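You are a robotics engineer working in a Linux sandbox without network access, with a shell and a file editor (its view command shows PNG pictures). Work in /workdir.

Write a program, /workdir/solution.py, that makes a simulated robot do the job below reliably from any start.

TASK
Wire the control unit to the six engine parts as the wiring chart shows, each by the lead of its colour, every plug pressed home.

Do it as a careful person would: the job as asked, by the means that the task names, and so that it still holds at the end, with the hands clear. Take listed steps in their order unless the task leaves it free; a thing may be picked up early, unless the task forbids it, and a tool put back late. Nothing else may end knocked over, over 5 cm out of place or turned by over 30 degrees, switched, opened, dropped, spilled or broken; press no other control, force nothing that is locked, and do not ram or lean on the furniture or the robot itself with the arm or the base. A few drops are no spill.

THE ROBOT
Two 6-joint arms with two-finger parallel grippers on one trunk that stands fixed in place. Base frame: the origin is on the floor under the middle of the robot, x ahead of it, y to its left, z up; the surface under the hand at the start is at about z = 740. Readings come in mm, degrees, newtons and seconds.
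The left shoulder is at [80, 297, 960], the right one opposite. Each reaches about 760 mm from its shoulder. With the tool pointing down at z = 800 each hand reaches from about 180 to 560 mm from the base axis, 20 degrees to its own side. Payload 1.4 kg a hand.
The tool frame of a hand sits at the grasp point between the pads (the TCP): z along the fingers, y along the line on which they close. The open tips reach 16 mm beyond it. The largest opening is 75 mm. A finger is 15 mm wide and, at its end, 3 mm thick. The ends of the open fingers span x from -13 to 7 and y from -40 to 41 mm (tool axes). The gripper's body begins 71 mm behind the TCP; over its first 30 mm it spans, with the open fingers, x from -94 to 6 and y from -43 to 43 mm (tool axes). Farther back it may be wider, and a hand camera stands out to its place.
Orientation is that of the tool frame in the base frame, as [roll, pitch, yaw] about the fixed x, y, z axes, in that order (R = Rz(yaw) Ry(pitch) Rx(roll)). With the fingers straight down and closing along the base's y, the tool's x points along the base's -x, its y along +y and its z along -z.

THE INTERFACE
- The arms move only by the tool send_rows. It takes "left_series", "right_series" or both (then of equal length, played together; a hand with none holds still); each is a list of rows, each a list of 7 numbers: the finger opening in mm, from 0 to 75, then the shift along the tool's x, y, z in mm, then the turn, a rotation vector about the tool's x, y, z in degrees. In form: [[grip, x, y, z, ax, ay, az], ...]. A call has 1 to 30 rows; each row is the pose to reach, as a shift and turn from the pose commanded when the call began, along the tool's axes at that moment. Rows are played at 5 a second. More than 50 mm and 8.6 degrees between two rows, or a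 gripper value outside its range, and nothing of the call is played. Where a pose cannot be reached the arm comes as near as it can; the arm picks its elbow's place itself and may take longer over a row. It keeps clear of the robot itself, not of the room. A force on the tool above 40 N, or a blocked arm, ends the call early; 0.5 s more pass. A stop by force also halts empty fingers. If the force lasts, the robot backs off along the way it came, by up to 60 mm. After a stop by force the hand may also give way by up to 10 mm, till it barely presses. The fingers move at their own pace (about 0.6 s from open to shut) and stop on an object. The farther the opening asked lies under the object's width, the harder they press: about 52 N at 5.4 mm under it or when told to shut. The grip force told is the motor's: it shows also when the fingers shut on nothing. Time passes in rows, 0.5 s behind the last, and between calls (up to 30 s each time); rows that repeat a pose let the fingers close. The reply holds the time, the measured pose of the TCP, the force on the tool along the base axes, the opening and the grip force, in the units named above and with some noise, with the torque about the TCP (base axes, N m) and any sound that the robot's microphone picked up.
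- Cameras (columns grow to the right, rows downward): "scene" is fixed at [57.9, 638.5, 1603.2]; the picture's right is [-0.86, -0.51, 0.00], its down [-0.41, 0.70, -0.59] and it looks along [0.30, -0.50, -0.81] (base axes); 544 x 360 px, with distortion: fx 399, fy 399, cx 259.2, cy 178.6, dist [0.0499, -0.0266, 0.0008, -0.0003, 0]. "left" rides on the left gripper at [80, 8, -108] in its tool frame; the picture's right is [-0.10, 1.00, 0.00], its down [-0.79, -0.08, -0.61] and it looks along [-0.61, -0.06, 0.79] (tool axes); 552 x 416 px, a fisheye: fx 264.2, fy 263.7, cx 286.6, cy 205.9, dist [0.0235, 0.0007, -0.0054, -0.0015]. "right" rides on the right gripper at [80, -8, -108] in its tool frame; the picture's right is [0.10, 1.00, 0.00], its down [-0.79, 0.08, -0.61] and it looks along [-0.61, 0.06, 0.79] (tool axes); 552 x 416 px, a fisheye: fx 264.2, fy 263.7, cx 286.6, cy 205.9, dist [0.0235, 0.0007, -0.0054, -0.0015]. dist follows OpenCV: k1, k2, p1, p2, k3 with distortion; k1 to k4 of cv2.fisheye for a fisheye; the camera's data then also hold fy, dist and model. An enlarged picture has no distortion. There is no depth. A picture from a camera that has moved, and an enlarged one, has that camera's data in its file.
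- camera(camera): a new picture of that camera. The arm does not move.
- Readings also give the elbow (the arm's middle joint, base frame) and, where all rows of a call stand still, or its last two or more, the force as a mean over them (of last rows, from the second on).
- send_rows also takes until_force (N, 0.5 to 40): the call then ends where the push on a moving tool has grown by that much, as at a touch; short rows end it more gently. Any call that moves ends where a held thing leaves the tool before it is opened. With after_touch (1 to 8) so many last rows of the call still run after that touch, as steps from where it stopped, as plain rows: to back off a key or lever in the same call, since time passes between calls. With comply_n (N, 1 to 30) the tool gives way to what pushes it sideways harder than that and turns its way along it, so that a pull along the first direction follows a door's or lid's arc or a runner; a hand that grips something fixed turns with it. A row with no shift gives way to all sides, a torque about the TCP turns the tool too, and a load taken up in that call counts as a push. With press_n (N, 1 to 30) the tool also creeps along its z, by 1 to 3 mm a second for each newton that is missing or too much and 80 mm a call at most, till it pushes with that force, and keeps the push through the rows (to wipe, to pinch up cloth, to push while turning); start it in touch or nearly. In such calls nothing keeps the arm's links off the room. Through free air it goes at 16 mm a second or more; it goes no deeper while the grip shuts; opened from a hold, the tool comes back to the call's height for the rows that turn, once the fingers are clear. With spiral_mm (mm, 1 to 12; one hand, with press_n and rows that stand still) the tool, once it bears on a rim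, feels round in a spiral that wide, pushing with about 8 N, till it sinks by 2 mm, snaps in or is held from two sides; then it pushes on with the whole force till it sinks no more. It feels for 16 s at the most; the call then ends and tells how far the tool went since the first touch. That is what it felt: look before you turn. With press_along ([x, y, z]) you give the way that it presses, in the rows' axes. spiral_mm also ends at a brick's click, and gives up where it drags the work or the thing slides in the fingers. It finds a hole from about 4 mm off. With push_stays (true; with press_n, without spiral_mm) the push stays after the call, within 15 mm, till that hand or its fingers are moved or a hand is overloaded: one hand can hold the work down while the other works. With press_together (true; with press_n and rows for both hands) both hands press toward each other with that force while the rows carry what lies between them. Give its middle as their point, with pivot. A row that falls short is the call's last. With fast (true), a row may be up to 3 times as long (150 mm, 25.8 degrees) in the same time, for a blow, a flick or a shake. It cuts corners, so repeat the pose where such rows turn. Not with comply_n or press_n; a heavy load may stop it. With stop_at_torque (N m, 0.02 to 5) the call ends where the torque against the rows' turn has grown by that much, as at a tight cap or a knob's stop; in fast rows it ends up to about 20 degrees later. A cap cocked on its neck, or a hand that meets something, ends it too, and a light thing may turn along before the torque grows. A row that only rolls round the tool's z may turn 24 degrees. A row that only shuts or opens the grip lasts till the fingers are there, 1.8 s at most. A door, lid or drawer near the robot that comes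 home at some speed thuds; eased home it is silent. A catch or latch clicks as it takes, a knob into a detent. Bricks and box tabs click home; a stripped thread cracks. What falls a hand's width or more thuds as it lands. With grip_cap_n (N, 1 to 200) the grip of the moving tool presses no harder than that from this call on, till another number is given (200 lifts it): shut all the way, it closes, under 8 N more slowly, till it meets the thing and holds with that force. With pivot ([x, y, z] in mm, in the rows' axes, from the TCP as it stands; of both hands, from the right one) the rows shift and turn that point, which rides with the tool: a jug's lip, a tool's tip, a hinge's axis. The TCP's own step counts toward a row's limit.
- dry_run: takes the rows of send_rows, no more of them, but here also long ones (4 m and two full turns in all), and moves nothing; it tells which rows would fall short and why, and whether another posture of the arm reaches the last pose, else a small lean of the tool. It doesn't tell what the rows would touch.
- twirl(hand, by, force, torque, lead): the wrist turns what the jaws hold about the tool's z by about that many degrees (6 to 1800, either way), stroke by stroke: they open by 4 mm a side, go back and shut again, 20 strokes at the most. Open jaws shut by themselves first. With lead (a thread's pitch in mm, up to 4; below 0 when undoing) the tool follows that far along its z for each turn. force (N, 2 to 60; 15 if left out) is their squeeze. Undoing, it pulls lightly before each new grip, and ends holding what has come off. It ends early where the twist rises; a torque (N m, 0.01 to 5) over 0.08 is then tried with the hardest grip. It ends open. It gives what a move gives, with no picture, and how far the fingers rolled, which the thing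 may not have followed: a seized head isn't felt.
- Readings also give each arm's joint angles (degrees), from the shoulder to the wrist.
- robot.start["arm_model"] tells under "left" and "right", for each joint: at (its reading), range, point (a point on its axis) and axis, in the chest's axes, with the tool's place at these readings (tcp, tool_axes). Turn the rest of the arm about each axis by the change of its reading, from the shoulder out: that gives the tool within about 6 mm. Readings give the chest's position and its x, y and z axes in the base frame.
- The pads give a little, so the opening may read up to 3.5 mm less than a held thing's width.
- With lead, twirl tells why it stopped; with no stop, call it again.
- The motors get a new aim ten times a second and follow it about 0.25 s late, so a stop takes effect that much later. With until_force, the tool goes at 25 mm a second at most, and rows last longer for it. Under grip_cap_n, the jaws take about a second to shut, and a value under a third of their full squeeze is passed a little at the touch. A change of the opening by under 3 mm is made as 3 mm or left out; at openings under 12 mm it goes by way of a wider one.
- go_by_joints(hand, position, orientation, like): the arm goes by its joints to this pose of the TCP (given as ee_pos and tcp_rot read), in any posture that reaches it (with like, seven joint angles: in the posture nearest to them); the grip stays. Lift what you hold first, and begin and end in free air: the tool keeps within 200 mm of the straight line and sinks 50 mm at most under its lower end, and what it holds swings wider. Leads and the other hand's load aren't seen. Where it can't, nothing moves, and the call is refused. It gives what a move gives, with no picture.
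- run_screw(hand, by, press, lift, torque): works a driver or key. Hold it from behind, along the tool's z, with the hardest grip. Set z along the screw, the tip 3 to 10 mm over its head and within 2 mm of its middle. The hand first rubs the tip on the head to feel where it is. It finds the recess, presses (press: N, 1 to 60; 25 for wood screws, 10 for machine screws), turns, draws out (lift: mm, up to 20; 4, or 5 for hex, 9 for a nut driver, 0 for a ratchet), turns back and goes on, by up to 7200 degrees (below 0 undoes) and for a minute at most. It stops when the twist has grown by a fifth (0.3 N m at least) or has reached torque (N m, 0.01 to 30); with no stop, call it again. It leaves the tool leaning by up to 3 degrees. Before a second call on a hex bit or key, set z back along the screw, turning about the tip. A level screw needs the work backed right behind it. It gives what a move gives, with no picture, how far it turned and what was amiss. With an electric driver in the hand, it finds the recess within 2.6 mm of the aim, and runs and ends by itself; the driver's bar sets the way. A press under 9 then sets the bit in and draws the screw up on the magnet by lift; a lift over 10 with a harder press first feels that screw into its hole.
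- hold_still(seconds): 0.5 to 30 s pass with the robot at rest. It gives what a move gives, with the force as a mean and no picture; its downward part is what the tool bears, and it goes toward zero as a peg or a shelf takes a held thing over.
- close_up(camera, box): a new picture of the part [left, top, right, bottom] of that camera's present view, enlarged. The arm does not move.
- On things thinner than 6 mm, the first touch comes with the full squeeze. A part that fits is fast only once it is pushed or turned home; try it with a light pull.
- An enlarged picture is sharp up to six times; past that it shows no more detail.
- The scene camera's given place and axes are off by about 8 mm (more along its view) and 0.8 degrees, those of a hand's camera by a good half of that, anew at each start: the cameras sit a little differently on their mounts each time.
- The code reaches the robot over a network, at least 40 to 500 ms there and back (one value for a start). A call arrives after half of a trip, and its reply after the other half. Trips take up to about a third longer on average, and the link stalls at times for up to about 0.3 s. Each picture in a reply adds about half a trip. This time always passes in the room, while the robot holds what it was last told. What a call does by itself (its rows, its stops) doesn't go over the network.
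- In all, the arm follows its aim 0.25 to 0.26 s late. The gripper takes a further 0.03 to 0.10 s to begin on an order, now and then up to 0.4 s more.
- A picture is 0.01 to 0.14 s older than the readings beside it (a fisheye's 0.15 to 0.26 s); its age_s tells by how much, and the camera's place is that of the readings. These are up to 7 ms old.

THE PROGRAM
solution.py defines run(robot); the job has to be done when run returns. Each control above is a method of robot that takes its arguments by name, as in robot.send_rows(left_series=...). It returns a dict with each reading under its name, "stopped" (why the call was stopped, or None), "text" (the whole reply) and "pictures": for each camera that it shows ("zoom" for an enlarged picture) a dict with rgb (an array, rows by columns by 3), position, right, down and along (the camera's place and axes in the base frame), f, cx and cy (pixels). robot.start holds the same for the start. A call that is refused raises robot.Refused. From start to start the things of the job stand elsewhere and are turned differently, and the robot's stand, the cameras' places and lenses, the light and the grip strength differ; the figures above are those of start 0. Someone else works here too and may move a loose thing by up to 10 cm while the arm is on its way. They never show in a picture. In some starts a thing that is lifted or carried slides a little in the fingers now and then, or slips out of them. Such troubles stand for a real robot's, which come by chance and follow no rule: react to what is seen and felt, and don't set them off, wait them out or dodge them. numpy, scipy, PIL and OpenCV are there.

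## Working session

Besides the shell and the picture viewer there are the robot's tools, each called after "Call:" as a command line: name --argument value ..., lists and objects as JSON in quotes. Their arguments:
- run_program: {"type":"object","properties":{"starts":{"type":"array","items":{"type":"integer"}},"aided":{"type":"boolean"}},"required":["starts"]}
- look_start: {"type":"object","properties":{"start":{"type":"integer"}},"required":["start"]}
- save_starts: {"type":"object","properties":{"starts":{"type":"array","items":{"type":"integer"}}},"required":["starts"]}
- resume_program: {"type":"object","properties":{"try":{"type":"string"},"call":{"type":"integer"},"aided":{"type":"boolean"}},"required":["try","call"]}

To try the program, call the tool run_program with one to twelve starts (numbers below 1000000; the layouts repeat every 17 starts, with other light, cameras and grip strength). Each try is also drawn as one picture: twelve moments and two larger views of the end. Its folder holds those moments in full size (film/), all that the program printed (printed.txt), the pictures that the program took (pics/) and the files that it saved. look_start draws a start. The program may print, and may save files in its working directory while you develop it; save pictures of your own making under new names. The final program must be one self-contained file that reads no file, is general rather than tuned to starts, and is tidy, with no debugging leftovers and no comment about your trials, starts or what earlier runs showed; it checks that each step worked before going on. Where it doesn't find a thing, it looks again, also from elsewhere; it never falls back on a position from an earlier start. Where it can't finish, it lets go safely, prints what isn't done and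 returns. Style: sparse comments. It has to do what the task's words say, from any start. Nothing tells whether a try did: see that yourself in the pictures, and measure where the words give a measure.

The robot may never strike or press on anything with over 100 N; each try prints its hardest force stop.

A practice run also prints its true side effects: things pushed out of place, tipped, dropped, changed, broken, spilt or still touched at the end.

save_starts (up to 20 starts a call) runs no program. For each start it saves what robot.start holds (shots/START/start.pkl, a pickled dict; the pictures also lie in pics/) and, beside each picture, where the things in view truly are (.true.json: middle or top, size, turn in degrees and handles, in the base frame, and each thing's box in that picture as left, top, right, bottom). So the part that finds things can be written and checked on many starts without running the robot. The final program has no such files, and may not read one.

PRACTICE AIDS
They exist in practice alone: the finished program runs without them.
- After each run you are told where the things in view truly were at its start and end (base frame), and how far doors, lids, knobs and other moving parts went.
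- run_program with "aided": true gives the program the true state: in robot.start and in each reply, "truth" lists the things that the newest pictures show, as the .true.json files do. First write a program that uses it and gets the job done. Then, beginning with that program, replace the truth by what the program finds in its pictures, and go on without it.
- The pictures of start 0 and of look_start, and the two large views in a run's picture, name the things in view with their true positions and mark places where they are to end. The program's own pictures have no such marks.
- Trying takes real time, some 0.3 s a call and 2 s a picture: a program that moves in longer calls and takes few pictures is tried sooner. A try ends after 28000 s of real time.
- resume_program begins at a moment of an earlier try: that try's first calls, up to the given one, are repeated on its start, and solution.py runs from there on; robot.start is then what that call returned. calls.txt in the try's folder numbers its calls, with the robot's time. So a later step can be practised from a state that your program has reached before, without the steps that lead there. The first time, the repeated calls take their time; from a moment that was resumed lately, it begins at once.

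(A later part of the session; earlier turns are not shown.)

```bash
cd /workdir && cat src/d_plug.py src/e_arm.py
```

```text
# ---------------------------------------------------------------- plugs in pictures

def ring(x, radius):
    angles = np.arange(8) * np.pi / 4
    return np.c_[np.full(8, x), radius * np.cos(angles), radius * np.sin(angles)]


# The convex pieces of a plug from its cable to its nose: where each ends, its corners, whether it is coloured.
PLUG_PIECES = [(-22, np.r_[ring(-30, 2.3), ring(-22, 2.3)], True), (-12, np.r_[ring(-22, 3.2), ring(-12, 5)], False),
               (12, corners(.5 - BODY, BODY - .5), True), (22, corners((12, -6.5, -3.5), (22, 6.5, 3.5)), False)]
BODY_SOLID = planes_of(corners(-BODY, BODY))
TAIL_SOLID = planes_of(np.r_[ring(-40, 3), ring(-22, 3.4), ring(-12, 5.2)])
NOSE_SOLID = planes_of(PLUG_PIECES[3][1])


def plug_edges(view, T, seated=False):
    eye = inv(T)[:3, 3]
    body = outline(np.zeros(3), (12.1, 10.03, 7.05), 1.75, eye, (12, 12, 7), PLUG_BODY)
    body = body[~hidden(body[:, :3], eye, TAIL_SOLID, .5) & ~hidden(body[:, :3], eye, NOSE_SOLID, -.1)]
    rows = [np.empty((0, 10))]
    if not seated:
        rows += [outline(X * 16, (5.95, 6.55, 3.5), radius, eye, counts, PLUG_DARK) for radius, counts in ((0, (5, 0, 0)), (1.2, (0, 7, 0)))]
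    facing, offset = np.arctan2(eye[2], eye[1]), np.hypot(eye[1], eye[2])
    span = np.arccos(np.clip((5 + .175 * (eye[0] + 12)) / offset, -1, 1))
    if .1 < span < 3:
        for angle in (facing + span, facing - span):
            u = np.cos(angle) * Y + np.sin(angle) * Z
            rows.append(line(5 * u - 12 * X, 3.25 * u - 22 * X, u, 5, PLUG_DARK))
    if eye[0] < -.3 * offset:
        for angle in facing + span * np.linspace(-.85, .85, 11):
            u = np.cos(angle) * Y + np.sin(angle) * Z
            rows.append(np.r_[4.95 * u - 12.1 * X, np.cross(X, u), u, PLUG_DARK][None])
    dark = np.vstack(rows)
    dark = dark[(np.abs(dark[:, 0]) > 12) & ~hidden(dark[:, :3] + .7 * dark[:, 6:9] * (dark[:, :1] > 0), eye, BODY_SOLID)]
    edges = np.r_[body, dark[(dark[:, 0] < 21) | (np.abs(dark[:, 1]) < 5.3)]]
    return edges[view.sees(apply(T, edges[:, :3]), .2)]


class Patch:
    """A small square of a picture round a point, resampled for matching whole plugs."""

    def __init__(self, view, point, colour, half=42., count=70):
        self.view, self.count = view, count
        across = unit(np.cross(Y, point))
        self.axes = np.array([across, np.cross(unit(point), across), unit(point)])
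        self.f = norm(point) * count / (2 * half)
        grid = (np.stack(np.meshgrid(*2 * [np.arange(count)]), -1) - count / 2) / self.f
        points = np.dstack([grid, np.ones((count, count))]) @ self.axes * norm(point)
        blur = .4 * view.f[0] / self.f
        rgb = sample(cv2.GaussianBlur(view.rgb, (0, 0), blur) if blur > 1 else view.rgb, view.project(points))
        self.seen = view.sees(points, .5).astype(np.float32)
        self.coloured = likeness(rgb, colour).astype(np.float32)
        self.dark = likeness(rgb, 'dark').astype(np.float32)

    def labels(self, T):
        """0 for background, then 1 to 4 for the plug's pieces."""
        labels, eye_x = np.zeros((self.count,) * 2, np.uint8), inv(T)[0, 3]
        nearest = min(sum(eye_x > piece[0] for piece in PLUG_PIECES), 3)
        for i in sorted(range(4), key=lambda i: -abs(i - nearest)):
            P = apply(T, PLUG_PIECES[i][1]) @ self.axes.T
            uv = np.rint(16 * (P[:, :2] / P[:, 2:] * self.f + self.count / 2)).astype(np.int32)
            cv2.fillConvexPoly(labels, cv2.convexHull(uv), i + 1, shift=4)
        return labels

    def match(self, T, reach):
        """How well a plug fits near this pose, up to 1, and the pose moved to where it fits best."""
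        labels = self.labels(T)
        rim = (cv2.dilate(labels, np.ones((7, 7), np.uint8)) > 0) & (labels == 0)
        rim &= cv2.dilate((labels == 1).astype(np.uint8), np.ones((9, 9), np.uint8)) == 0
        body, dark = (labels == 3) + .7 * (labels == 1), (labels == 2) | (labels == 4)
        pad = int(np.ceil(reach * self.f / norm(T[:3, 3])))
        total = 0
        for image, weights in ((2 * self.coloured - 1, body), (2 * self.dark - 1, 1.3 * dark),
                               (self.coloured, -.9 * rim - .5 * dark), (self.dark, -.3 * rim)):
            total = total + cv2.matchTemplate(np.pad(image * self.seen, pad), weights.astype(np.float32), cv2.TM_CCORR)
        row, column = np.unravel_index(total.argmax(), total.shape)
        step = np.array([column - pad, row - pad]) @ self.axes[:2] * norm(T[:3, 3]) / self.f
        return total.max() / (body.sum() + 1.3 * dark.sum()), shifted(T, step)


def lying(place, heading, pitch=0., roll=0., lift=0.):
    """The pose of a plug that rests on the table, or this much above it."""
    R = about(2, heading) @ about(1, pitch) @ about(0, roll)
    return frame(R, (*place[:2], TABLE + lift + np.abs(R[2]) @ (BODY - 1.5) + 1.5))


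def at_height(camera, point, z):
    """Where the line of sight through a point (camera frame) reaches a height."""
    way = camera[:3, :3] @ unit(point)
    return camera[:3, 3] + way * (z - camera[2, 3]) / min(way[2], -.02)


def match_lying(view, point, colour, reach):
    """The best fits of a plug near a point, lying flat and lying anyhow: their scores and poses (camera frame)."""
    camera = view.pose
    patch = Patch(view, apply(inv(camera), point), colour, 34. + reach)

    def attempt(point, state, reach):
        T = lying(X, *np.multiply(state, (DEG, DEG, DEG, 1)))
        T[:3, 3] = at_height(camera, point, T[2, 3])
        score, T = patch.match(inv(camera) @ T, reach)
        return score - np.abs(state[1:]) @ (.0012, .0008, .002), T, state

    def best(fits):
        return max(fits, key=lambda fit: fit[0])

    fits = [attempt(apply(inv(camera), point), np.array([heading, 0, 0, 0.]), reach) for heading in range(0, 360, 15)]
    first = best(fits)
    flat = best(attempt(first[1][:3, 3], first[2] + (change, 0, 0, 0), 3) for change in (-8, -4, 0, 4, 8))
    free = []
    for fit in flat, best(fit for fit in fits if np.cos((fit[2][0] - first[2][0]) * DEG) < .7):
        for index, changes in ((3, (6, 12, 20)), (2, (-25, 25, -50, 50, -70, 70, 90)), (1, (-12, 12, -25, 25)), (0, (-7, 7)),
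                               (2, (-12, 12)), (1, (-7, 7)), (3, (-3, 3)), (0, (-4, 4))):
            states = [fit[2] + change * np.eye(4)[index] for change in changes]
            fit = best([fit] + [attempt(fit[1][:3, 3], state, 3) for state in states if state[3] >= 0])
        free.append(fit)
    return flat[:2], best(free)[:2]


def match_held(view, T, colour):
    """The best fit of a plug that may have slid or tipped between the fingers: its score and pose."""
    patch = Patch(view, T[:3, 3], colour)
    fit = patch.match(T, 9)
    for changes in ((-20, -10, 10, 20), (-5, 5)):
        fits = [patch.match(fit[1] @ frame(about(1, change * DEG)), 4) for change in changes]
        fit = max([fit] + [(score - .03, pose) for score, pose in fits], key=lambda fit: fit[0])
    return fit


def fit_plug(view, T, colour, spread, slack=2., prior=None, seated=False):
    """Refines a plug's pose (camera frame) in an enlarged picture; returns it and the share of edges that fit."""
    def edges_for(pose):
        return plug_edges(view, pose, seated)

    size = view.f[0] / norm(T[:3, 3])
    start = best_shift(view, T, edges_for(T), slack * size, colour, np.linspace(-4, 4, 9) * slack)
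    reaches = np.maximum(size * np.array([1.4, 1, .7, .5, .35, .35]), 2)
    fit, _, share = fit_edges(view, frame(T[:3, :3], start[:3, 3]), edges_for, spread, reaches, colour, T if prior is None else prior)
    return fit, share


# ---------------------------------------------------------------- arms

JOINTS = [0, 1, 3, 4, 5, 6]
STIFFNESS = np.array([80, 80, 80, 10, 10, 10]) * 1000.
FRICTION = np.array([.26, .62, .62, .36, .4, .38]) * DEG
# An arm's errors: joint offsets, sag under load, the camera's shift and turn on its mount, a shift of the whole arm.
USUAL_ERRORS = np.r_[np.zeros(7), [.35 * DEG] * 3, np.zeros(11)]
ERROR_SPREAD = np.r_[[.4 * DEG] * 3, [3 * DEG] * 3, [.25 * DEG] * 6, [5.] * 3, [.5 * DEG] * 3, [20.] * 3]


class Arm:
    """One arm: its kinematics, what is known of its errors, and its motion.

    Joint angles are the motors' readings; poses are true ones unless named otherwise."""

    def __init__(self, robot, name):
        self.robot, self.name = robot, name
        self.side = 1 if name == 'left' else -1
        model = robot.start['arm_model'][name]
        points = np.array(model['point'])[JOINTS] + robot.start['chest position']
        self.signs = np.array([-self.side, 1, 1, 1, -self.side, -self.side])
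        self.zero = np.array([0, 0, 0, 0, 90, 0])
        self.limits = np.sort(self.angles(np.array(model['range']).T), 0)
        q = self.angles(model['at'])
        self.base = np.r_[points[0, :2], points[1, 2]]
        self.offset = norm(points[1] - self.base)
        self.upper, self.fore = norm(np.diff(points[1:4], axis=0))
        self.crook = q[1] + q[2] - np.arccos((points[3, 2] - points[2, 2]) / self.fore)
        self.link = (points[4] - points[3]) @ about(2, q[0]) @ about(1, q[1:4].sum()) @ Z
        self.reach = np.zeros(3)
        wrist = self.forward(q)
        self.reach = apply(inv(wrist), np.add(model['tcp'], robot.start['chest position'])) * (1, 0, 1)
        self.errors = USUAL_ERRORS.copy()
        self.gain = None
        self.read(robot.start)
        self.aim = self.q.copy()
        self.grip, self.synced, self.way = 75., False, np.zeros(6)
        self.partner, self.sounds = None, ''
        self.lens = View(robot.start['pictures'][name], self)
        self.given_mount = inv(self.forward(self.q)) @ self.lens.reported
        table = apply(inv(self.lens.reported), np.mgrid[240:450:5, -200:400:5, TABLE:TABLE + 1].reshape(3, -1).T)
        self.gain = WOOD / np.median(sample(self.lens.rgb, self.lens.project(table[self.lens.sees(table, 8.)])), 0)

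    def angles(self, degrees):
        return (np.asarray(degrees, float)[..., JOINTS] - self.zero) * self.signs * DEG

    def chain(self, q):
        """The tool's pose and each joint's point and axis."""
        R = about(2, q[0])
        shoulder = self.base + R[:, 0] * self.offset
        elbow = shoulder + R @ about(1, q[1])[:, 2] * self.upper
        pitch = elbow + R @ about(1, q[1] + q[2] - self.crook)[:, 2] * self.fore
        link = R @ about(1, q[1] + q[2] + q[3])
        wrist = pitch + link[:, 2] * self.link
        tool = link @ about(0, q[4]) @ about(2, q[5])
        return (frame(tool, wrist + tool @ self.reach), np.array([self.base, shoulder, elbow, pitch, wrist, wrist]),
                np.array([Z, R[:, 1], R[:, 1], R[:, 1], link[:, 0], tool[:, 2]]))

    def forward(self, q):
        return self.chain(q)[0]

    def jacobian(self, q, point):
        _, points, axes = self.chain(q)
        return np.r_[np.cross(axes, point - points).T, axes.T]

    def inverse(self, T):
        wrist = T[:3, 3] - T[:3, :3] @ self.reach - self.base
        azimuth = np.arctan2(wrist[1], wrist[0])
        M = about(2, -azimuth) @ T[:3, :3]
        pitch = np.arctan2(M[0, 2], M[2, 2]) % (2 * np.pi)
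        out = np.hypot(*wrist[:2]) - self.offset - self.link * np.sin(pitch)
        up = wrist[2] - self.link * np.cos(pitch)
        cosine = (out ** 2 + up ** 2 - self.upper ** 2 - self.fore ** 2) / (2 * self.upper * self.fore)
        bend = np.arccos(np.clip(cosine, -1, 1))
        lift = np.arctan2(out, up) - np.arctan2(self.fore * np.sin(bend), self.upper + self.fore * np.cos(bend))
        elbow = bend + self.crook
        return np.array([azimuth, lift, elbow, pitch - lift - elbow, -np.arcsin(np.clip(M[1, 2], -1, 1)),
                         np.arctan2(M[1, 0], M[1, 1])])

    def room(self, q):
        """The least angle left to a joint's limit or to a stretched elbow."""
        return min((q - self.limits[0]).min(), (self.limits[1] - q).min(), q[2] - self.crook - 14 * DEG)

    def loads(self, q):
        T, points, axes = self.chain(q)
        lever = T[:3, 3] - T[:3, :3] @ self.reach / 2 - points
        return (axes[:, 1] * lever[:, 0] - axes[:, 0] * lever[:, 1]) / 400

    def bent(self, q):
        return self.errors[:6] + self.errors[6:12] * self.loads(q)

    def true_pose(self, q):
        return shifted(self.forward(q + self.bent(q)), self.errors[18:])

    def solve(self, T):
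        q = self.inverse(shifted(T, -self.errors[18:]))
        return q - self.bent(q - self.bent(q))

    @property
    def pose(self):
        return self.true_pose(self.q)

    @property
    def mount(self):
        return frame(turn(self.errors[15:18]) @ self.given_mount[:3, :3], self.given_mount[:3, 3] + self.errors[12:15])

    def read(self, reply):
        turned = Rotation.from_euler('xyz', reply[self.name + '_tcp_rot'], degrees=True).as_matrix()
        self.q = self.inverse(frame(turned, reply[self.name + '_ee_pos']))
        self.width = reply[self.name + '_width']
        self.force = np.array(reply[self.name + '_force'])
        self.readings = [float(angle) for angle in reply[self.name + '_joint angles']]

    def play(self, aims, grip=None):
        """Commands these joint angles, one a row."""
        self.grip = self.grip if grip is None else grip
        for first in range(0, len(aims), 30):
            part, start = aims[first:first + 30], self.forward(self.aim)
            rows = [[float(v) for v in (self.grip, *difference(start, self.forward(q)) / (1, 1, 1, DEG, DEG, DEG))] for q in part]
            reply = self.robot.send_rows(**{self.name + '_series': rows})
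            self.read(reply)
            self.aim = part[-1].copy()
            self.sounds += str(reply.get('heard') or '')
            if reply.get('heard'): log('HEARD', reply['heard'])
            if reply['stopped'] or 'out of reach' in reply['text']:
                for arm in (self, self.partner) if reply['stopped'] else (self,):
                    arm.read(reply)
                    arm.aim, arm.synced = arm.q.copy(), False
                raise Trouble(f'the {self.name} arm stopped short: {reply["stopped"] or "out of reach"}')

    def sync(self):
        """Rows count from the commanded pose, so after a stop it is set anew, in free air."""
        T = self.forward(self.q)
        turned = Rotation.from_matrix(T[:3, :3]).as_euler('xyz', degrees=True)
        q = self.q
        reply = self.robot.go_by_joints(hand=self.name, position=T[:3, 3].tolist(), orientation=turned.tolist(), like=self.readings)
        self.read(reply)
        self.aim, self.synced = q, not reply['stopped']

    def steps(self, start, end, stride):
        """Joint angles from start to end, with the tool moving by stride (mm) at most."""
        move = difference(self.forward(start), self.forward(end))
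        count = int(max(norm(move[:3]), 300 * norm(move[3:]), 300 * np.abs(end - start).max()) / stride) + 1
        return [start + (end - start) * k / count for k in range(1, count + 1)]

    def follow(self, path, grip=None, stride=30., rest=0):
        """Moves through these joint angles, aiming ahead by what friction holds each joint back."""
        aims, at = [], self.q
        for q in path:
            self.way = np.where(np.abs(q - at) > .3 * DEG, np.sign(q - at), self.way)
            aims += [step + self.way * FRICTION for step in self.steps(at, q, stride)]
            at = q
        self.play(self.steps(self.aim, aims[0], 36) + aims[1:] + aims[-1:] * rest, grip)

    def glide(self, T, grip=None, stride=5.):
        q = self.solve(T)
        if self.room(q) < -2 * DEG:
            raise Trouble(f'the {self.name} arm cannot reach that far')
        self.follow([q], grip, stride)

    def creep(self, shift, stride=3.):
        """Shifts the command without turning it, so that joints which keep their direction keep their lag."""
        start, count = self.forward(self.aim), int(norm(shift) / stride) + 1
        self.play([self.inverse(shifted(start, shift * k / count)) for k in range(1, count + 1)])

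    def leaning(self, q, point, force):
        """The aim at which the soft joints, standing at q, press a point of the tool with this force."""
        return q + self.jacobian(q, apply(self.forward(q), point))[:3].T @ force / STIFFNESS

    def set_grip(self, grip):
        self.play([self.aim] * 4, grip)

    def look(self):
        return View(self.robot.camera(camera=self.name)['pictures'][self.name], self)

    def zoom(self, point, half):
        """An enlarged picture of what lies within half (mm) of a point in the camera frame."""
        u, v = self.lens.project(np.asarray(point, float))
        reach = max(half * self.lens.f[0] / norm(point), 44)
        width, height = self.lens.size
        u, v = np.clip(u, reach, width - reach), np.clip(v, reach, height - reach)
        box = [int(round(value)) for value in (u - reach, v - reach, u + reach, v + reach)]
        return View(self.robot.close_up(camera=self.name, box=box)['pictures']['zoom'], self)


class Calibration:
    """The bench's place and both arms' errors, from every sight of the bench so far."""

    PLAY = .15 * DEG

    def __init__(self, arms):
        self.arms, self.sights, self.fingers = arms, [], {}
        self.bench = None

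    def count(self, arm):
        return sum(sight[0] is arm for sight in self.sights)

    def add(self, view, T, information):
        if self.bench is None:
            seen = view.pose @ T
            self.bench = frame(turn(Z * heading_of(seen)), (*seen[:2, 3], TABLE + SOCKET_HEIGHT))
        covariance = 2 * np.linalg.inv(information + 1e-6 * np.eye(6))
        covariance[4, 4] += (1.5 * DEG) ** 2
        self.sights.append((view.arm, view.q, T, covariance))
        self.update(4 if self.count(view.arm) < 6 else 1)

    def update(self, rounds):
        size = len(USUAL_ERRORS)
        for _ in range(rounds):
            spread = np.r_[1e3, 1e3, 1, ERROR_SPREAD, ERROR_SPREAD]
            A = np.diag(1 / spread ** 2)
            b = np.concatenate([np.zeros(3)] + [USUAL_ERRORS - arm.errors for arm in self.arms]) / spread ** 2
            for n, arm in enumerate(self.arms):
                own = 3 + n * size + np.arange(size)
                for J, r, weight in self.evidence(arm):
                    index = np.r_[:3, own]
                    A[np.ix_(index, index)] += J.T @ weight @ J
                    b[index] += J.T @ weight @ r
            step = np.linalg.solve(A, b)
            self.bench = frame(turn(Z * step[2]) @ self.bench[:3, :3], self.bench[:3, 3] + (*step[:2], 0))
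            for arm, change in zip(self.arms, step[3:].reshape(2, -1)):
                arm.errors = arm.errors + change

    def evidence(self, arm):
        """Each measurement's derivatives (by the bench's place and the arm's errors), misfit and weight."""
        q = arm.lens.q
        read = arm.forward(q)[:3, 3]
        joints = arm.jacobian(q, read)[:3]
        yield (np.c_[np.zeros((3, 3)), joints, joints * arm.loads(q), np.zeros((3, 6)), np.eye(3)],
               read - arm.true_pose(q)[:3, 3], np.eye(3) / 6 ** 2)
        if arm in self.fingers:
            yield np.eye(24)[15:18], self.fingers[arm] - arm.mount[:3, 3], np.eye(3) / .3 ** 2
        for q, T, covariance in (sight[1:] for sight in self.sights if sight[0] is arm):
            tool = arm.true_pose(q)
            camera = tool @ arm.mount
            seen, axes = camera @ T, tool[:3, :3]
            back = np.kron(np.eye(2), seen[:3, :3].T)
            joints = back @ arm.jacobian(q + arm.bent(q), seen[:3, 3] - arm.errors[18:])
            mount = back @ np.block([[axes, np.cross(axes.T, seen[:3, 3] - camera[:3, 3]).T], [np.zeros((3, 3)), axes]])
            weight = np.linalg.inv(covariance + self.PLAY ** 2 * joints @ joints.T)
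            r = difference(seen, self.bench)
            yield (np.c_[-back[:, [0, 1, 5]], joints, joints * arm.loads(q), mount, back[:, :3]], r,
                   weight / (1 + r @ weight @ r / 30 * (self.count(arm) > 5)))
```

```bash
cd /workdir && cat src/f_room.py src/g_find.py src/h_plan.py src/z_dev.py; cat dev.py; cat build.sh last.sh; cat resume.txt
```

```text
# ---------------------------------------------------------------- what the hands must keep clear of

BENCH_BOXES = [((8, -445, -46), (125, 445, -40)), ((14, -400, -40), (120, 400, 35)), ((20, -420, -40), (120, 400, 54)),
               ((30, -290, -40), (100, -226, 68)), ((36, 336, -40), (100, 392, 128)), ((140, -230, -46), (300, 230, 500))]
BENCH_BOXES += [((0, y - 12, -9), (14, y + 12, 9)) for y in SOCKETS.values()]
ROBOT_BOX = ((-300, -430, 0), (135, 430, 925))


def gripper_points(width):
    """Points on the hand's surface, fingertips first."""
    points = []
    for z in (16, 11, 5, -3, -12, -20, -32, -45, -54, -62):
        far, thick = (np.interp(-z, [-cut[0] for cut in FINGER], [cut[k] for cut in FINGER]) for k in (1, 2))
        points += [(x, side * (width / 2 + y), z) for side in (1, -1) for y in (0, thick)
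                   for x in np.linspace(7, far, 3 if z > -15 else 6)]
    for (x0, y0, z0), (x1, y1, z1) in (((-94, -44, -210), (7, 44, -70)), CAMERA_BODY):
        points += list(np.mgrid[x0:x1:5j, y0:y1:5j, z0:z1:5j].reshape(3, -1).T)
    return np.array(points)


class Room:
    """The fixed things round the hands, and the plugs that are home."""

    def __init__(self, calibration):
        self.calibration, self.seated, self.hands = calibration, {}, {}

    @property
    def bench(self):
        return self.calibration.bench

    def socket(self, name, gap=0.):
        """A plug's pose with its body this far from the socket."""
        return self.bench @ frame(p=(-BODY[0] - gap, SOCKETS[name], 0))

    def seated_plugs(self):
        return [frame(p=(-BODY[0], SOCKETS[name], 0)) for name in self.seated]

    def hand(self, T, width):
        if width not in self.hands:
            self.hands[width] = gripper_points(width)
        return apply(T, self.hands[width])

    def clearance(self, T, width):
        """The gap between the hand and the room; the fingers alone may come down to the table."""
        points = self.hand(T, round(width))
        gap = min(box_distance(points, *ROBOT_BOX).min(), points[-250:, 2].min() - TABLE - 4)
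        if self.bench is None:
            return gap
        points = apply(inv(self.bench), points)
        points = points[points[:, 0] > -90]
        if not len(points):
            return min(gap, 40)
        boxes = np.array(BENCH_BOXES + [((-36, SOCKETS[name] - 10, -7), (0, SOCKETS[name] + 10, 7)) for name in self.seated])
        return min(gap, 40, box_distance(points[:, None], boxes[:, 0], boxes[:, 1]).min())

    def above(self, arm, T, level, back):
        """Joint angles for a pose raised toward a level, drawn in to the shoulder where reach runs out."""
        near = self.bench is not None and apply(inv(self.bench), T[:3, 3])[0] > -120
        rise, inward = max(TABLE + level - T[2, 3], 0), unit((arm.base - T[:3, 3]) * (1, 1, 0))
        for share in (1, .8, .6, .4, .2) if rise or back * near else ():
            for pull in (0, 25, 50, 80):
                q = arm.solve(shifted(T, Z * rise * share - X * back * near + inward * min(pull, rise * share / 2)))
                if arm.room(q) > 2 * DEG:
                    return [q]
        return []

    def route(self, arm, goal, width, heights):
        """Joint angles that lead to the goal: up to the first height, across to the second, and down."""
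        start, end = arm.pose, arm.solve(goal)
        needed = min(12, self.clearance(start, width) - 1, self.clearance(goal, width) - 1)
        lowest = min(start[2, 3], goal[2, 3], TABLE + min(heights) - 20) - 2
        routes = []
        for extra in (0, 40, 90, 150):
            for back in (0, 35, 80):
                path = self.above(arm, start, heights[0] + extra, back) + self.above(arm, goal, heights[1] + extra, back) + [end]
                poses = [arm.true_pose(q) for a, b in zip([arm.q] + path, path) for q in arm.steps(a, b, 20)]
                margin = min(min(self.clearance(T, width) - needed, T[2, 3] - lowest) for T in poses)
                if margin >= 0:
                    return path
                routes.append((margin, path))
        margin, path = max(routes, key=lambda route: route[0])
        if margin < -6:
            raise Trouble(f'no clear way for the {arm.name} arm')
        return path


# ---------------------------------------------------------------- finding loose plugs

CELL = 2.
CELLS = np.moveaxis(np.mgrid[150:620:CELL, -520:720:CELL], 0, -1)


def cell_of(place):
    return tuple(((place[:2] - CELLS[0, 0]) / CELL).astype(int).clip(0, np.array(CELLS.shape[:2]) - 1))


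def disc(radius):
    r = int(radius / CELL + 1)
    weights = ramp(norm(np.moveaxis(np.mgrid[-r:r + 1, -r:r + 1], 0, -1)) * CELL, radius + 1, radius - 1)
    return (weights / weights.sum()).astype(np.float32)


class Overview:
    """A wide picture laid flat on the table."""

    def __init__(self, view, room):
        self.view = view
        camera = view.pose
        points = np.dstack([CELLS, np.full(CELLS.shape[:2], TABLE + 7)])
        inside = apply(inv(camera), points)
        self.rgb = sample(view.rgb, view.project(inside))
        coarse, eye = apply(inv(room.bench), points[::2, ::2]), apply(inv(room.bench), camera[:3, 3])
        seen = view.sees(inside[::2, ::2], 3.) & (norm(inside[::2, ::2]) < 620) & (coarse[..., 0] < 10)
        for plug in room.seated_plugs():
            seen &= ~hidden(coarse - plug[:3, 3], eye - plug[:3, 3], BODY_SOLID, 3.)
        self.seen = seen.repeat(2, 0).repeat(2, 1)[:CELLS.shape[0], :CELLS.shape[1]]

    def shows(self, place):
        return self.seen[cell_of(place)]

    def blobs(self, colour):
        """Plug-sized patches of a colour: how full each is, and where."""
        mask = (likeness(self.rgb, colour) * self.seen).astype(np.float32)
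        full = cv2.filter2D(mask, -1, disc(10)) - .6 * np.maximum(cv2.filter2D(mask, -1, disc(34)) - .3, 0)
        full = cv2.GaussianBlur(full, (0, 0), 1.5)
        rows, columns = np.nonzero((full == cv2.dilate(full, np.ones((15, 15), np.uint8))) & (full > .36))
        return sorted(((full[r, c], np.r_[CELLS[r, c], TABLE + 7]) for r, c in zip(rows, columns)), key=lambda blob: -blob[0])


def attitude(T):
    """A plug's heading, pitch and roll, with whichever face is up taken as its top."""
    heading, pitch, roll = Rotation.from_matrix(T[:3, :3]).as_euler('ZYX')
    return heading, pitch, wrap(2 * roll) / 2


def underside(T):
    return T[2, 3] - np.abs(T[2, :3]) @ (BODY - 1.5) - 1.5


ALONG = -5.
BESIDE = np.stack(np.meshgrid(np.arange(-44., 36, 2), (1, -1), (13., 16, 19, 22), (-4.5, 3, 9), indexing='ij'), -1)
BESIDE = np.stack([BESIDE[..., 0], BESIDE[..., 1] * BESIDE[..., 2], BESIDE[..., 3]], -1)


class Plug:
    """A loose plug, and what lies beside it, as seen in enlarged pictures."""

    def __init__(self, colour, place):
        self.colour, self.place, self.pose, self.sights = colour, place, None, []

    def look(self, arm, reach):
        """Looks for the plug within reach of its last place and tells whether it is there."""
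        camera = arm.pose @ arm.mount
        view = arm.zoom(apply(inv(camera), self.place), 38 + reach)
        fits = []
        for (score, T), bonus in zip(match_lying(view, self.place, self.colour, reach), (.1, 0)):
            fit, share = fit_plug(view, T, self.colour, [4, 4, 4, .08, .08, .1])
            fits.append((score + share + bonus, score, share, camera @ fit))
        _, score, share, pose = max(fits, key=lambda fit: fit[0])
        log('inspect', self.colour, score, share, pose[:3, 3], np.array(attitude(pose)) / DEG)
        if score < .1 or share < .38:
            return False
        if self.pose is not None and (norm(pose[:3, 3] - self.place) > 12 or pose[:3, 0] @ self.pose[:3, 0] < .9):
            self.sights = []
        self.pose, self.place = pose, pose[:3, 3]
        points = apply(frame(about(2, heading_of(pose)), self.place), BESIDE.reshape(-1, 3))
        inside, own, eye = apply(inv(camera), points), apply(inv(pose), points), apply(inv(pose), camera[:3, 3])
        rgb = sample(view.rgb, view.project(inside))
        filled = np.max([likeness(rgb, colour) for colour in (*CHART, 'dark')], 0) > .5
        behind = own + 3 * (own - eye)
        seen = view.sees(inside, 1.5) & ~np.any([hidden(behind, eye, solid, 1.5) for solid in (BODY_SOLID, TAIL_SOLID, NOSE_SOLID)], 0)
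        self.sights.append(np.where(seen, filled, 2).reshape(BESIDE.shape[:-1]))
        return True

    def landing(self):
        """How crowded the plug is, where along it the fingers best come down, and how much higher they must stay."""
        filled = (np.min(self.sights, 0) == 1).mean(2).max(1)
        x = BESIDE[:, 0, 0, 0, 0] - ALONG
        crowding, offset = min((filled[np.abs(x - offset) < 8, 1:].max() + .2 * bool(offset) + abs(offset) / 200, offset)
                               for offset in (0, -10, -18, -28, 12, 20, 28))
        return crowding, offset, 4. * (filled[(x > min(offset, 0) - 8) & (x < max(offset, 0) + 8), 0].max() > .3)

    def covered(self):
        """Whether a cable may lie over the plug's front."""
        return (np.min(self.sights, 0) == 1)[np.abs(BESIDE[:, 0, 0, 0, 0] - 8) < 16, ..., 1:].mean() > .03


# ---------------------------------------------------------------- choosing grasps

OPENING = 34.
NOSE = X * 20
LEAD = 530.
TIPS = np.array([(x, y, 16) for x in (7, -4.3) for y in (-OPENING / 2, OPENING / 2)])


def on_edge(pose):
    return abs(attitude(pose)[2]) > 55 * DEG


class Grasp:
    """A way to take a plug by its sides: the tool tilted back over the cable or, reversed, over the nose."""

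    def __init__(self, tilt, reverse, lean):
        self.tilt, self.reverse, self.lean = tilt * DEG, reverse, lean * DEG
        self.cost = abs(tilt - 31) / 8 + abs(lean) / 8
        flat = lying(X, 0)
        self.held = inv(self.tool(flat)) @ flat @ frame(about(0, self.lean))
        self.name = tilt, reverse, lean

    def tool(self, pose):
        heading, pitch, roll = attitude(pose)
        roll = np.clip(wrap(4 * roll) / 4 if on_edge(pose) else roll, -25 * DEG, 25 * DEG)
        R = about(2, heading) @ about(1, pitch) @ about(0, roll + self.lean) @ tool_axes(np.pi * self.reverse, self.tilt)
        place = apply(pose, X * ALONG) - R[:, 2] * 9
        return frame(R, (*place[:2], underside(pose) + 1.2 - (TIPS @ R[2]).min()))


GRASPS = sorted((Grasp(tilt, reverse, lean) for tilt in (31, 38, 23, 12) for reverse in (False, True) for lean in (0, 10, -10, 20, -20)),
                key=lambda grasp: grasp.cost)
FORWARD = [grasp for grasp in GRASPS if not grasp.reverse and not grasp.lean]


def relaxed(place, other):
    """How a plug comes to lie at a place, with its lead looping toward the robot and on to its other end."""
    gap = min(norm((place - other)[:2]), LEAD - 60) / 2
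    bend = (place + other) / 2 - X * np.sqrt((LEAD / 2) ** 2 - gap ** 2)
    return lying(place, np.arctan2(place[1] - bend[1], place[0] - bend[0]))


class Planner:
    def __init__(self, room, arms):
        self.room, self.arms = room, arms

    def free_sockets(self, colour):
        return [name for name in CHART[colour] if name not in self.room.seated]

    def reaches(self, arm, T, margin=4.):
        return min(arm.room(arm.solve(shifted(T, Z * rise))) for rise in (0, 48)) > margin * DEG

    def serves(self, arm, name, held, margin=6.):
        """Whether the arm can press a plug held like this into that socket."""
        T = self.room.socket(name) @ inv(held)
        q = arm.solve(T)
        pressing = arm.leaning(q, apply(held, NOSE), self.room.bench[:3, 0] * 28)
        return arm.room(q) > margin * DEG and arm.room(pressing) > -4 * DEG and self.room.clearance(T, OPENING) > -2

    def servers(self, names):
        return [(arm, grasp) for arm in self.arms for grasp in FORWARD if any(self.serves(arm, name, grasp.held) for name in names)]

    def within_reach(self, servers, pose, swings=(0, 25, -25)):
        """Whether one of these arms can take a plug that lies about so."""
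        return any(all(self.reaches(arm, grasp.tool(pose @ frame(about(2, swing * DEG)))) for swing in swings) for arm, grasp in servers)

    def options(self, plug, other):
        """Ways to take a plug: their cost, the arm, the grasp and the socket, or None to lay it down anew."""
        names, later = self.free_sockets(plug.colour), {}
        for name in names:
            socket, rest = self.room.socket(name)[:3, 3], [free for free in names if free != name]
            later[name] = norm(socket - plug.place) / 400
            if rest:
                later[name] += 5 * (not self.within_reach(self.servers(rest), relaxed(other, socket))) + 3 * ramp(abs(other[1] - socket[1]), 60, 25)
        crowding = 8 * plug.landing()[0]
        for arm in self.arms:
            for grasp in GRASPS:
                T = grasp.tool(plug.pose)
                if not self.reaches(arm, T):
                    continue
                gap = self.room.clearance(T, OPENING)
                if gap < 2:
                    continue
                cost = crowding + grasp.cost + 3 * ramp(gap, 10, 2) + 2 * ramp(arm.room(arm.solve(T)), 15 * DEG, 0)
                for name in names if not grasp.reverse and not on_edge(plug.pose) else ():
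                    if self.serves(arm, name, grasp.held):
                        stretch = ramp(arm.room(arm.solve(self.room.socket(name) @ inv(grasp.held))), 25 * DEG, 0)
                        yield cost + later[name] + 2 * stretch, arm, grasp, name
                yield cost + 12 + 3 * grasp.reverse, arm, grasp, None

    def resting_place(self, arm, plug, held, other, gaps):
        """Where this arm should lay a plug so that it can be taken straight to a socket; gaps is the free room on the table."""
        names, bench = self.free_sockets(plug.colour), self.room.bench
        servers, goal = self.servers(names), np.mean([self.room.socket(name)[:3, 3] for name in names], 0)
        strands = np.array([SOCKETS[name] for name in self.room.seated] + [1e3])
        rolls = (50, -50) if abs(held[1, 1]) < .7 else (0,)
        choices = []
        for spot in np.mgrid[-160:-69:15, -450:451:15, 0:1].reshape(3, -1).T:
            place = apply(bench, spot)
            pose = relaxed(place, other)
            free = np.mean([gaps[cell_of(apply(pose, X * x))] for x in (-15, 0, 12)])
            cost = (4 * ramp(free, 36, 10) + 3 * ramp(np.abs(strands - spot[1]).min(), 50, 20) + abs(spot[0] + 90) / 60
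                    + norm(place - goal) / 400 + 20 * ramp(norm(place - other), 300, 420) + 2 * ramp(norm(place - other), 70, 30))
            choices += [(cost + abs(swing) / 15, pose, swing, roll) for swing in (0, 25, -25, 50, -50, 80, -80) for roll in rolls]
        fallback = None
        for _, pose, swing, roll in sorted(choices, key=lambda choice: choice[0]):
            heading = heading_of(pose) + swing * DEG
            for pitch in (0, 12 * DEG):
                laid = lying(pose[:3, 3], heading, pitch, (roll + 90 * bool(roll)) * DEG, 6 * bool(roll))
                T = max((laid @ frame(about(0, flip)) @ inv(held) for flip in (0, np.pi)), key=lambda T: -T[2, 2])
                if self.reaches(arm, T) and self.room.clearance(T, OPENING) > 6:
                    fallback = T if fallback is None else fallback
                    if self.within_reach(servers, lying(pose[:3, 3], heading_of(pose) + swing * DEG / 2)):
                        return T
                    break
        if fallback is None:
            raise Trouble(f'no place to lay the {plug.colour} plug')
        return fallback


# ---- development wrapper
import pickle, traceback, glob, os, time as _time
_OUT = None
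def _r(v):
    if isinstance(v, (float, np.floating)): return round(float(v), 2)
    if isinstance(v, (list, tuple)): return '(' + ' '.join(str(_r(x)) for x in v) + ')'
    return v
def log(*a):
    if _OUT is not None:
        with np.printoptions(suppress=True, precision=2, linewidth=200):
            print(f'[{len(_REC.calls)}]', *[_r(v) for v in a], file=_OUT, flush=True)

def _strip(r):
    r = dict(r)
    r['pictures'] = {k: {a: b for a, b in p.items() if a != 'rgb'} for k, p in r.get('pictures', {}).items()}
    return r

def _load(d):
    start, calls = pickle.load(open(d + '/log.pkl', 'rb'))
    fs = sorted((f for f in glob.glob(d + '/pics/*.png') if '/000_' not in f), key=lambda f: int(f.split('/')[-1].split('_')[0]))
    todo = [p for c in calls if c[0] in ('camera', 'close_up') for p in c[2].get('pictures', {}).values() if 'file' not in p]
    for p, f in zip(todo, fs[len(fs) - len(todo):]): p['file'] = f
    return start, calls

class Recorder:
    def __init__(s, robot, start, past):
        s.robot, s.start, s.Refused, s.calls, s.past = robot, start, robot.Refused, [], past
    def __getattr__(s, name):
        def call(**kw):
            if len(s.calls) < len(s.past):
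                c = s.past[len(s.calls)]
                assert c[0] == name, f'replay differs at {len(s.calls)}: {name} for {c[0]}'
                for k in ('left_series', 'right_series'):
                    if k in kw or k in c[1]:
                        d = np.abs(np.subtract(kw[k][-1], c[1][k][-1])).max()
                        if d > .05: log('REPLAY DIFFERS', d)
                s.calls.append(c); r = dict(c[2])
                if 'refused' in r: raise s.Refused(r['refused'])
                r['pictures'] = {k: dict(p, rgb=cv2.imread(p['file'])[..., ::-1].copy()) for k, p in r['pictures'].items() if 'file' in p}
                return r
            try:
                r = getattr(s.robot, name)(**kw)
            except s.Refused as e:
                s.calls.append((name, kw, {'refused': str(e)})); raise
            s.calls.append((name, kw, _strip(r)))
            return r
        return call

_run = run
def run(robot):
    global _OUT, _REC
    start, past = robot.start, []
    if robot.start['time_s'] > 0:
        d, n = open('/workdir/resume.txt').read().split()
        start, past = _load('/workdir/runs/' + d); past = past[:int(n)]
    _OUT = open('out.txt', 'w'); _REC = Recorder(robot, start, past)
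    t = _time.process_time()
    try:
        _run(_REC)
    except Exception:
        print(traceback.format_exc()[-400:]); traceback.print_exc(file=_OUT)
    finally:
        log('cpu', _time.process_time() - t)
        pickle.dump((start, _REC.calls), open('log.pkl', 'wb')); _OUT.close()
import glob,pickle,json,os,sys,time
for _f in sorted(glob.glob('/workdir/src/[a-y]_*.py')): exec(compile(open(_f).read(),_f,'exec'))
np.set_printoptions(suppress=True,linewidth=200,precision=2)
from mont import mont
class Fake:
    def __init__(s,start): s.start=start
def start_of(n): return pickle.load(open(f'/workdir/shots/{n}/start.pkl','rb'))
def draw(view,pts,col=(255,0,255),im=None,r=18):
    if im is None: im=np.clip(view.rgb[...,::-1],0,255).astype(np.uint8).copy()
    for u in view.project(pts):
        if np.abs(u).max()<3000: cv2.circle(im,(int(u[0]*16),int(u[1]*16)),r,col,-1,cv2.LINE_AA,4)
    return im
def eul(T): return Rotation.from_matrix(T[:3,:3]).as_euler('xyz',degrees=True)
def label(im,t):
    im=im[::-1,::-1].copy(); cv2.putText(im,str(t),(4,18),0,.6,(0,255,255),2); return im
def log(*a): print(*[round(float(v), 2) if isinstance(v, (float, np.floating)) else v for v in a])
_z=open('/workdir/src/z_dev.py').read(); exec(_z[_z.index('def _load'):_z.index('class Recorder')]); exec(_z[_z.index('def _r('):_z.index('def log')])
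def log(*a): print(*[_r(v) for v in a])
def load(d):
    d=glob.glob(f'/workdir/runs/{d}')[0]; return (d,*_load(d))
def picture(d,i,calls):
    (k,p),=calls[i][2]['pictures'].items(); p=dict(p); p['rgb']=cv2.imread(p['file'])[...,::-1].copy(); return k,p
class Replay:
    class Refused(Exception): pass
    class End(BaseException): pass
    def __init__(s,d,stop=None): s.d,s.start,s.calls=load(d); s.i=0; s.stop=stop or len(s.calls)
    def __getattr__(s,name):
        def call(**kw):
            if s.i>=s.stop or s.calls[s.i][0]!=name: raise s.End(f'{s.i} {name}')
            r=dict(s.calls[s.i][2])
            if r.get('pictures') and name in('camera','close_up'): k,p=picture(s.d,s.i,s.calls); r['pictures']={k:p}
            s.i+=1
            if 'refused' in r: raise s.Refused(r['refused'])
            return r
        return call

def views(d):
    d,start,calls=load(d); rb=Fake(start); arms={h:Arm(rb,h) for h in('left','right')}
    def gen():
        for i,(n,kw,r) in enumerate(calls):
            if n in('camera','close_up'): yield i,View(picture(d,i,calls)[1],arms[kw['camera']])
            elif 'left_width' in r:
                for a in arms.values(): a.read(r)
    return arms,gen()
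def truth(s):
    out={}
    for c in('left','right','scene'):
        j=json.load(open(f'/workdir/shots/{s}/pics/000_{c}.true.json'))
        for t in (j if isinstance(j,list) else j['things']):
            if 'plug' in t['name']: out[(t['name'].split()[0],*np.round(t['centre'][:2]))]=t
    return [(k[0],np.array(t['centre']),t) for k,t in out.items()]
def moves(d):
    """yield arm, list of row aims, q before, q after, reply, kw (assumes no resync)"""
    d,start,calls=load(d); rb=Fake(start); arms={h:Arm(rb,h) for h in('left','right')}
    for i,(n,kw,r) in enumerate(calls):
        if n=='go_by_joints' and 'refused' not in r:
            a=arms[kw['hand']]; a.aim=a.inverse(frame(Rotation.from_euler('xyz',kw['orientation'],degrees=True).as_matrix(),kw['position'])); a.read(r)
        if n!='send_rows' or 'refused' in r: continue
        for h,a in arms.items():
            q0=a.q.copy(); a.read(r)
            if h+'_series' in kw:
                S=a.forward(a.aim); aims=[a.aim]+[a.inverse(nudged(S,np.array(row[1:])*(1,1,1,DEG,DEG,DEG))) for row in kw[h+'_series']]; a.aim=aims[-1]
                yield i,a,aims,q0,a.q.copy(),r,kw
                if r['stopped']: a.aim=a.q.copy()
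def replay(d,stop,extra=None,hook=None):
    """runs the program on a recorded try up to a call; returns nothing, use hooks"""
    g=globals()
    if extra: exec(compile(open(extra).read(),extra,'exec'),g)
    if hook: hook(g)
    rb=Replay(d,stop); g['RB']=rb
    try: g['run'](rb)
    except Replay.End as e: pass
def show_fit(view,T,edges,colour,reach=4,crop=None,scale=1):
    im=np.clip(view.rgb[...,::-1],0,255).astype(np.uint8)
    im=cv2.resize(im,None,fx=scale,fy=scale,interpolation=cv2.INTER_CUBIC)
    if len(edges):
      uv,n,steps,st=edge_profiles(view,T,edges,reach,colour)
      for u,nn,s in zip(uv,n,st):
        u=(u+.5)*scale-.5
        cv2.circle(im,(int(u[0]*16),int(u[1]*16)),22,(0,255,0) if s.max()>.02 and abs(steps[s.argmax()])<1.5 else (0,0,255),-1,cv2.LINE_AA,4)
    if crop is not None:
        c=((view.project(apply(T,edges[:,:3]).mean(0))+.5)*scale).astype(int); im=np.pad(im,((crop,crop),(crop,crop),(0,0)))[c[1]:c[1]+2*crop,c[0]:c[0]+2*crop]
    return im

def calibrated(d, n=26):
    """replays the calibration, then yields (call index, view) with calibrated arms"""
    rb=Replay(d); job=Job(rb); g=globals(); keep=g['log']; g['log']=lambda *a:None
    for arm in job.arms[::-1]: job.calibrate(arm)
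    g['log']=keep
    def gen(want=None):
        for i,(n,kw,r) in enumerate(rb.calls):
            if n in('camera','close_up'):
                if want is None or i in want: yield i,View(picture(rb.d,i,rb.calls)[1],job.arms[kw['camera']=='right'])
            elif 'left_width' in r:
                for a in job.arms: a.read(r)
    return job,gen
#!/bin/bash
# usage: build.sh [extra file]  -> dev build
cd /workdir; cat src/[a-y]_*.py $1 src/z_dev.py > solution.py; python3 -m py_compile solution.py && wc -l solution.py
#!/bin/bash
# last.sh N cols scale : montage of the last N pictures of the newest run
cd /workdir; d=$(ls -dt runs/* | head -1); python3 mont.py $d ${2:-3} ${3:-0.7} $(ls $d/pics/*.png | grep -v "/000_" | sort -V | tail -$1 | sed 's/.*\/\([0-9]*\)_.*/\1/' | sed 's/^0*//')
013_start0 36
```

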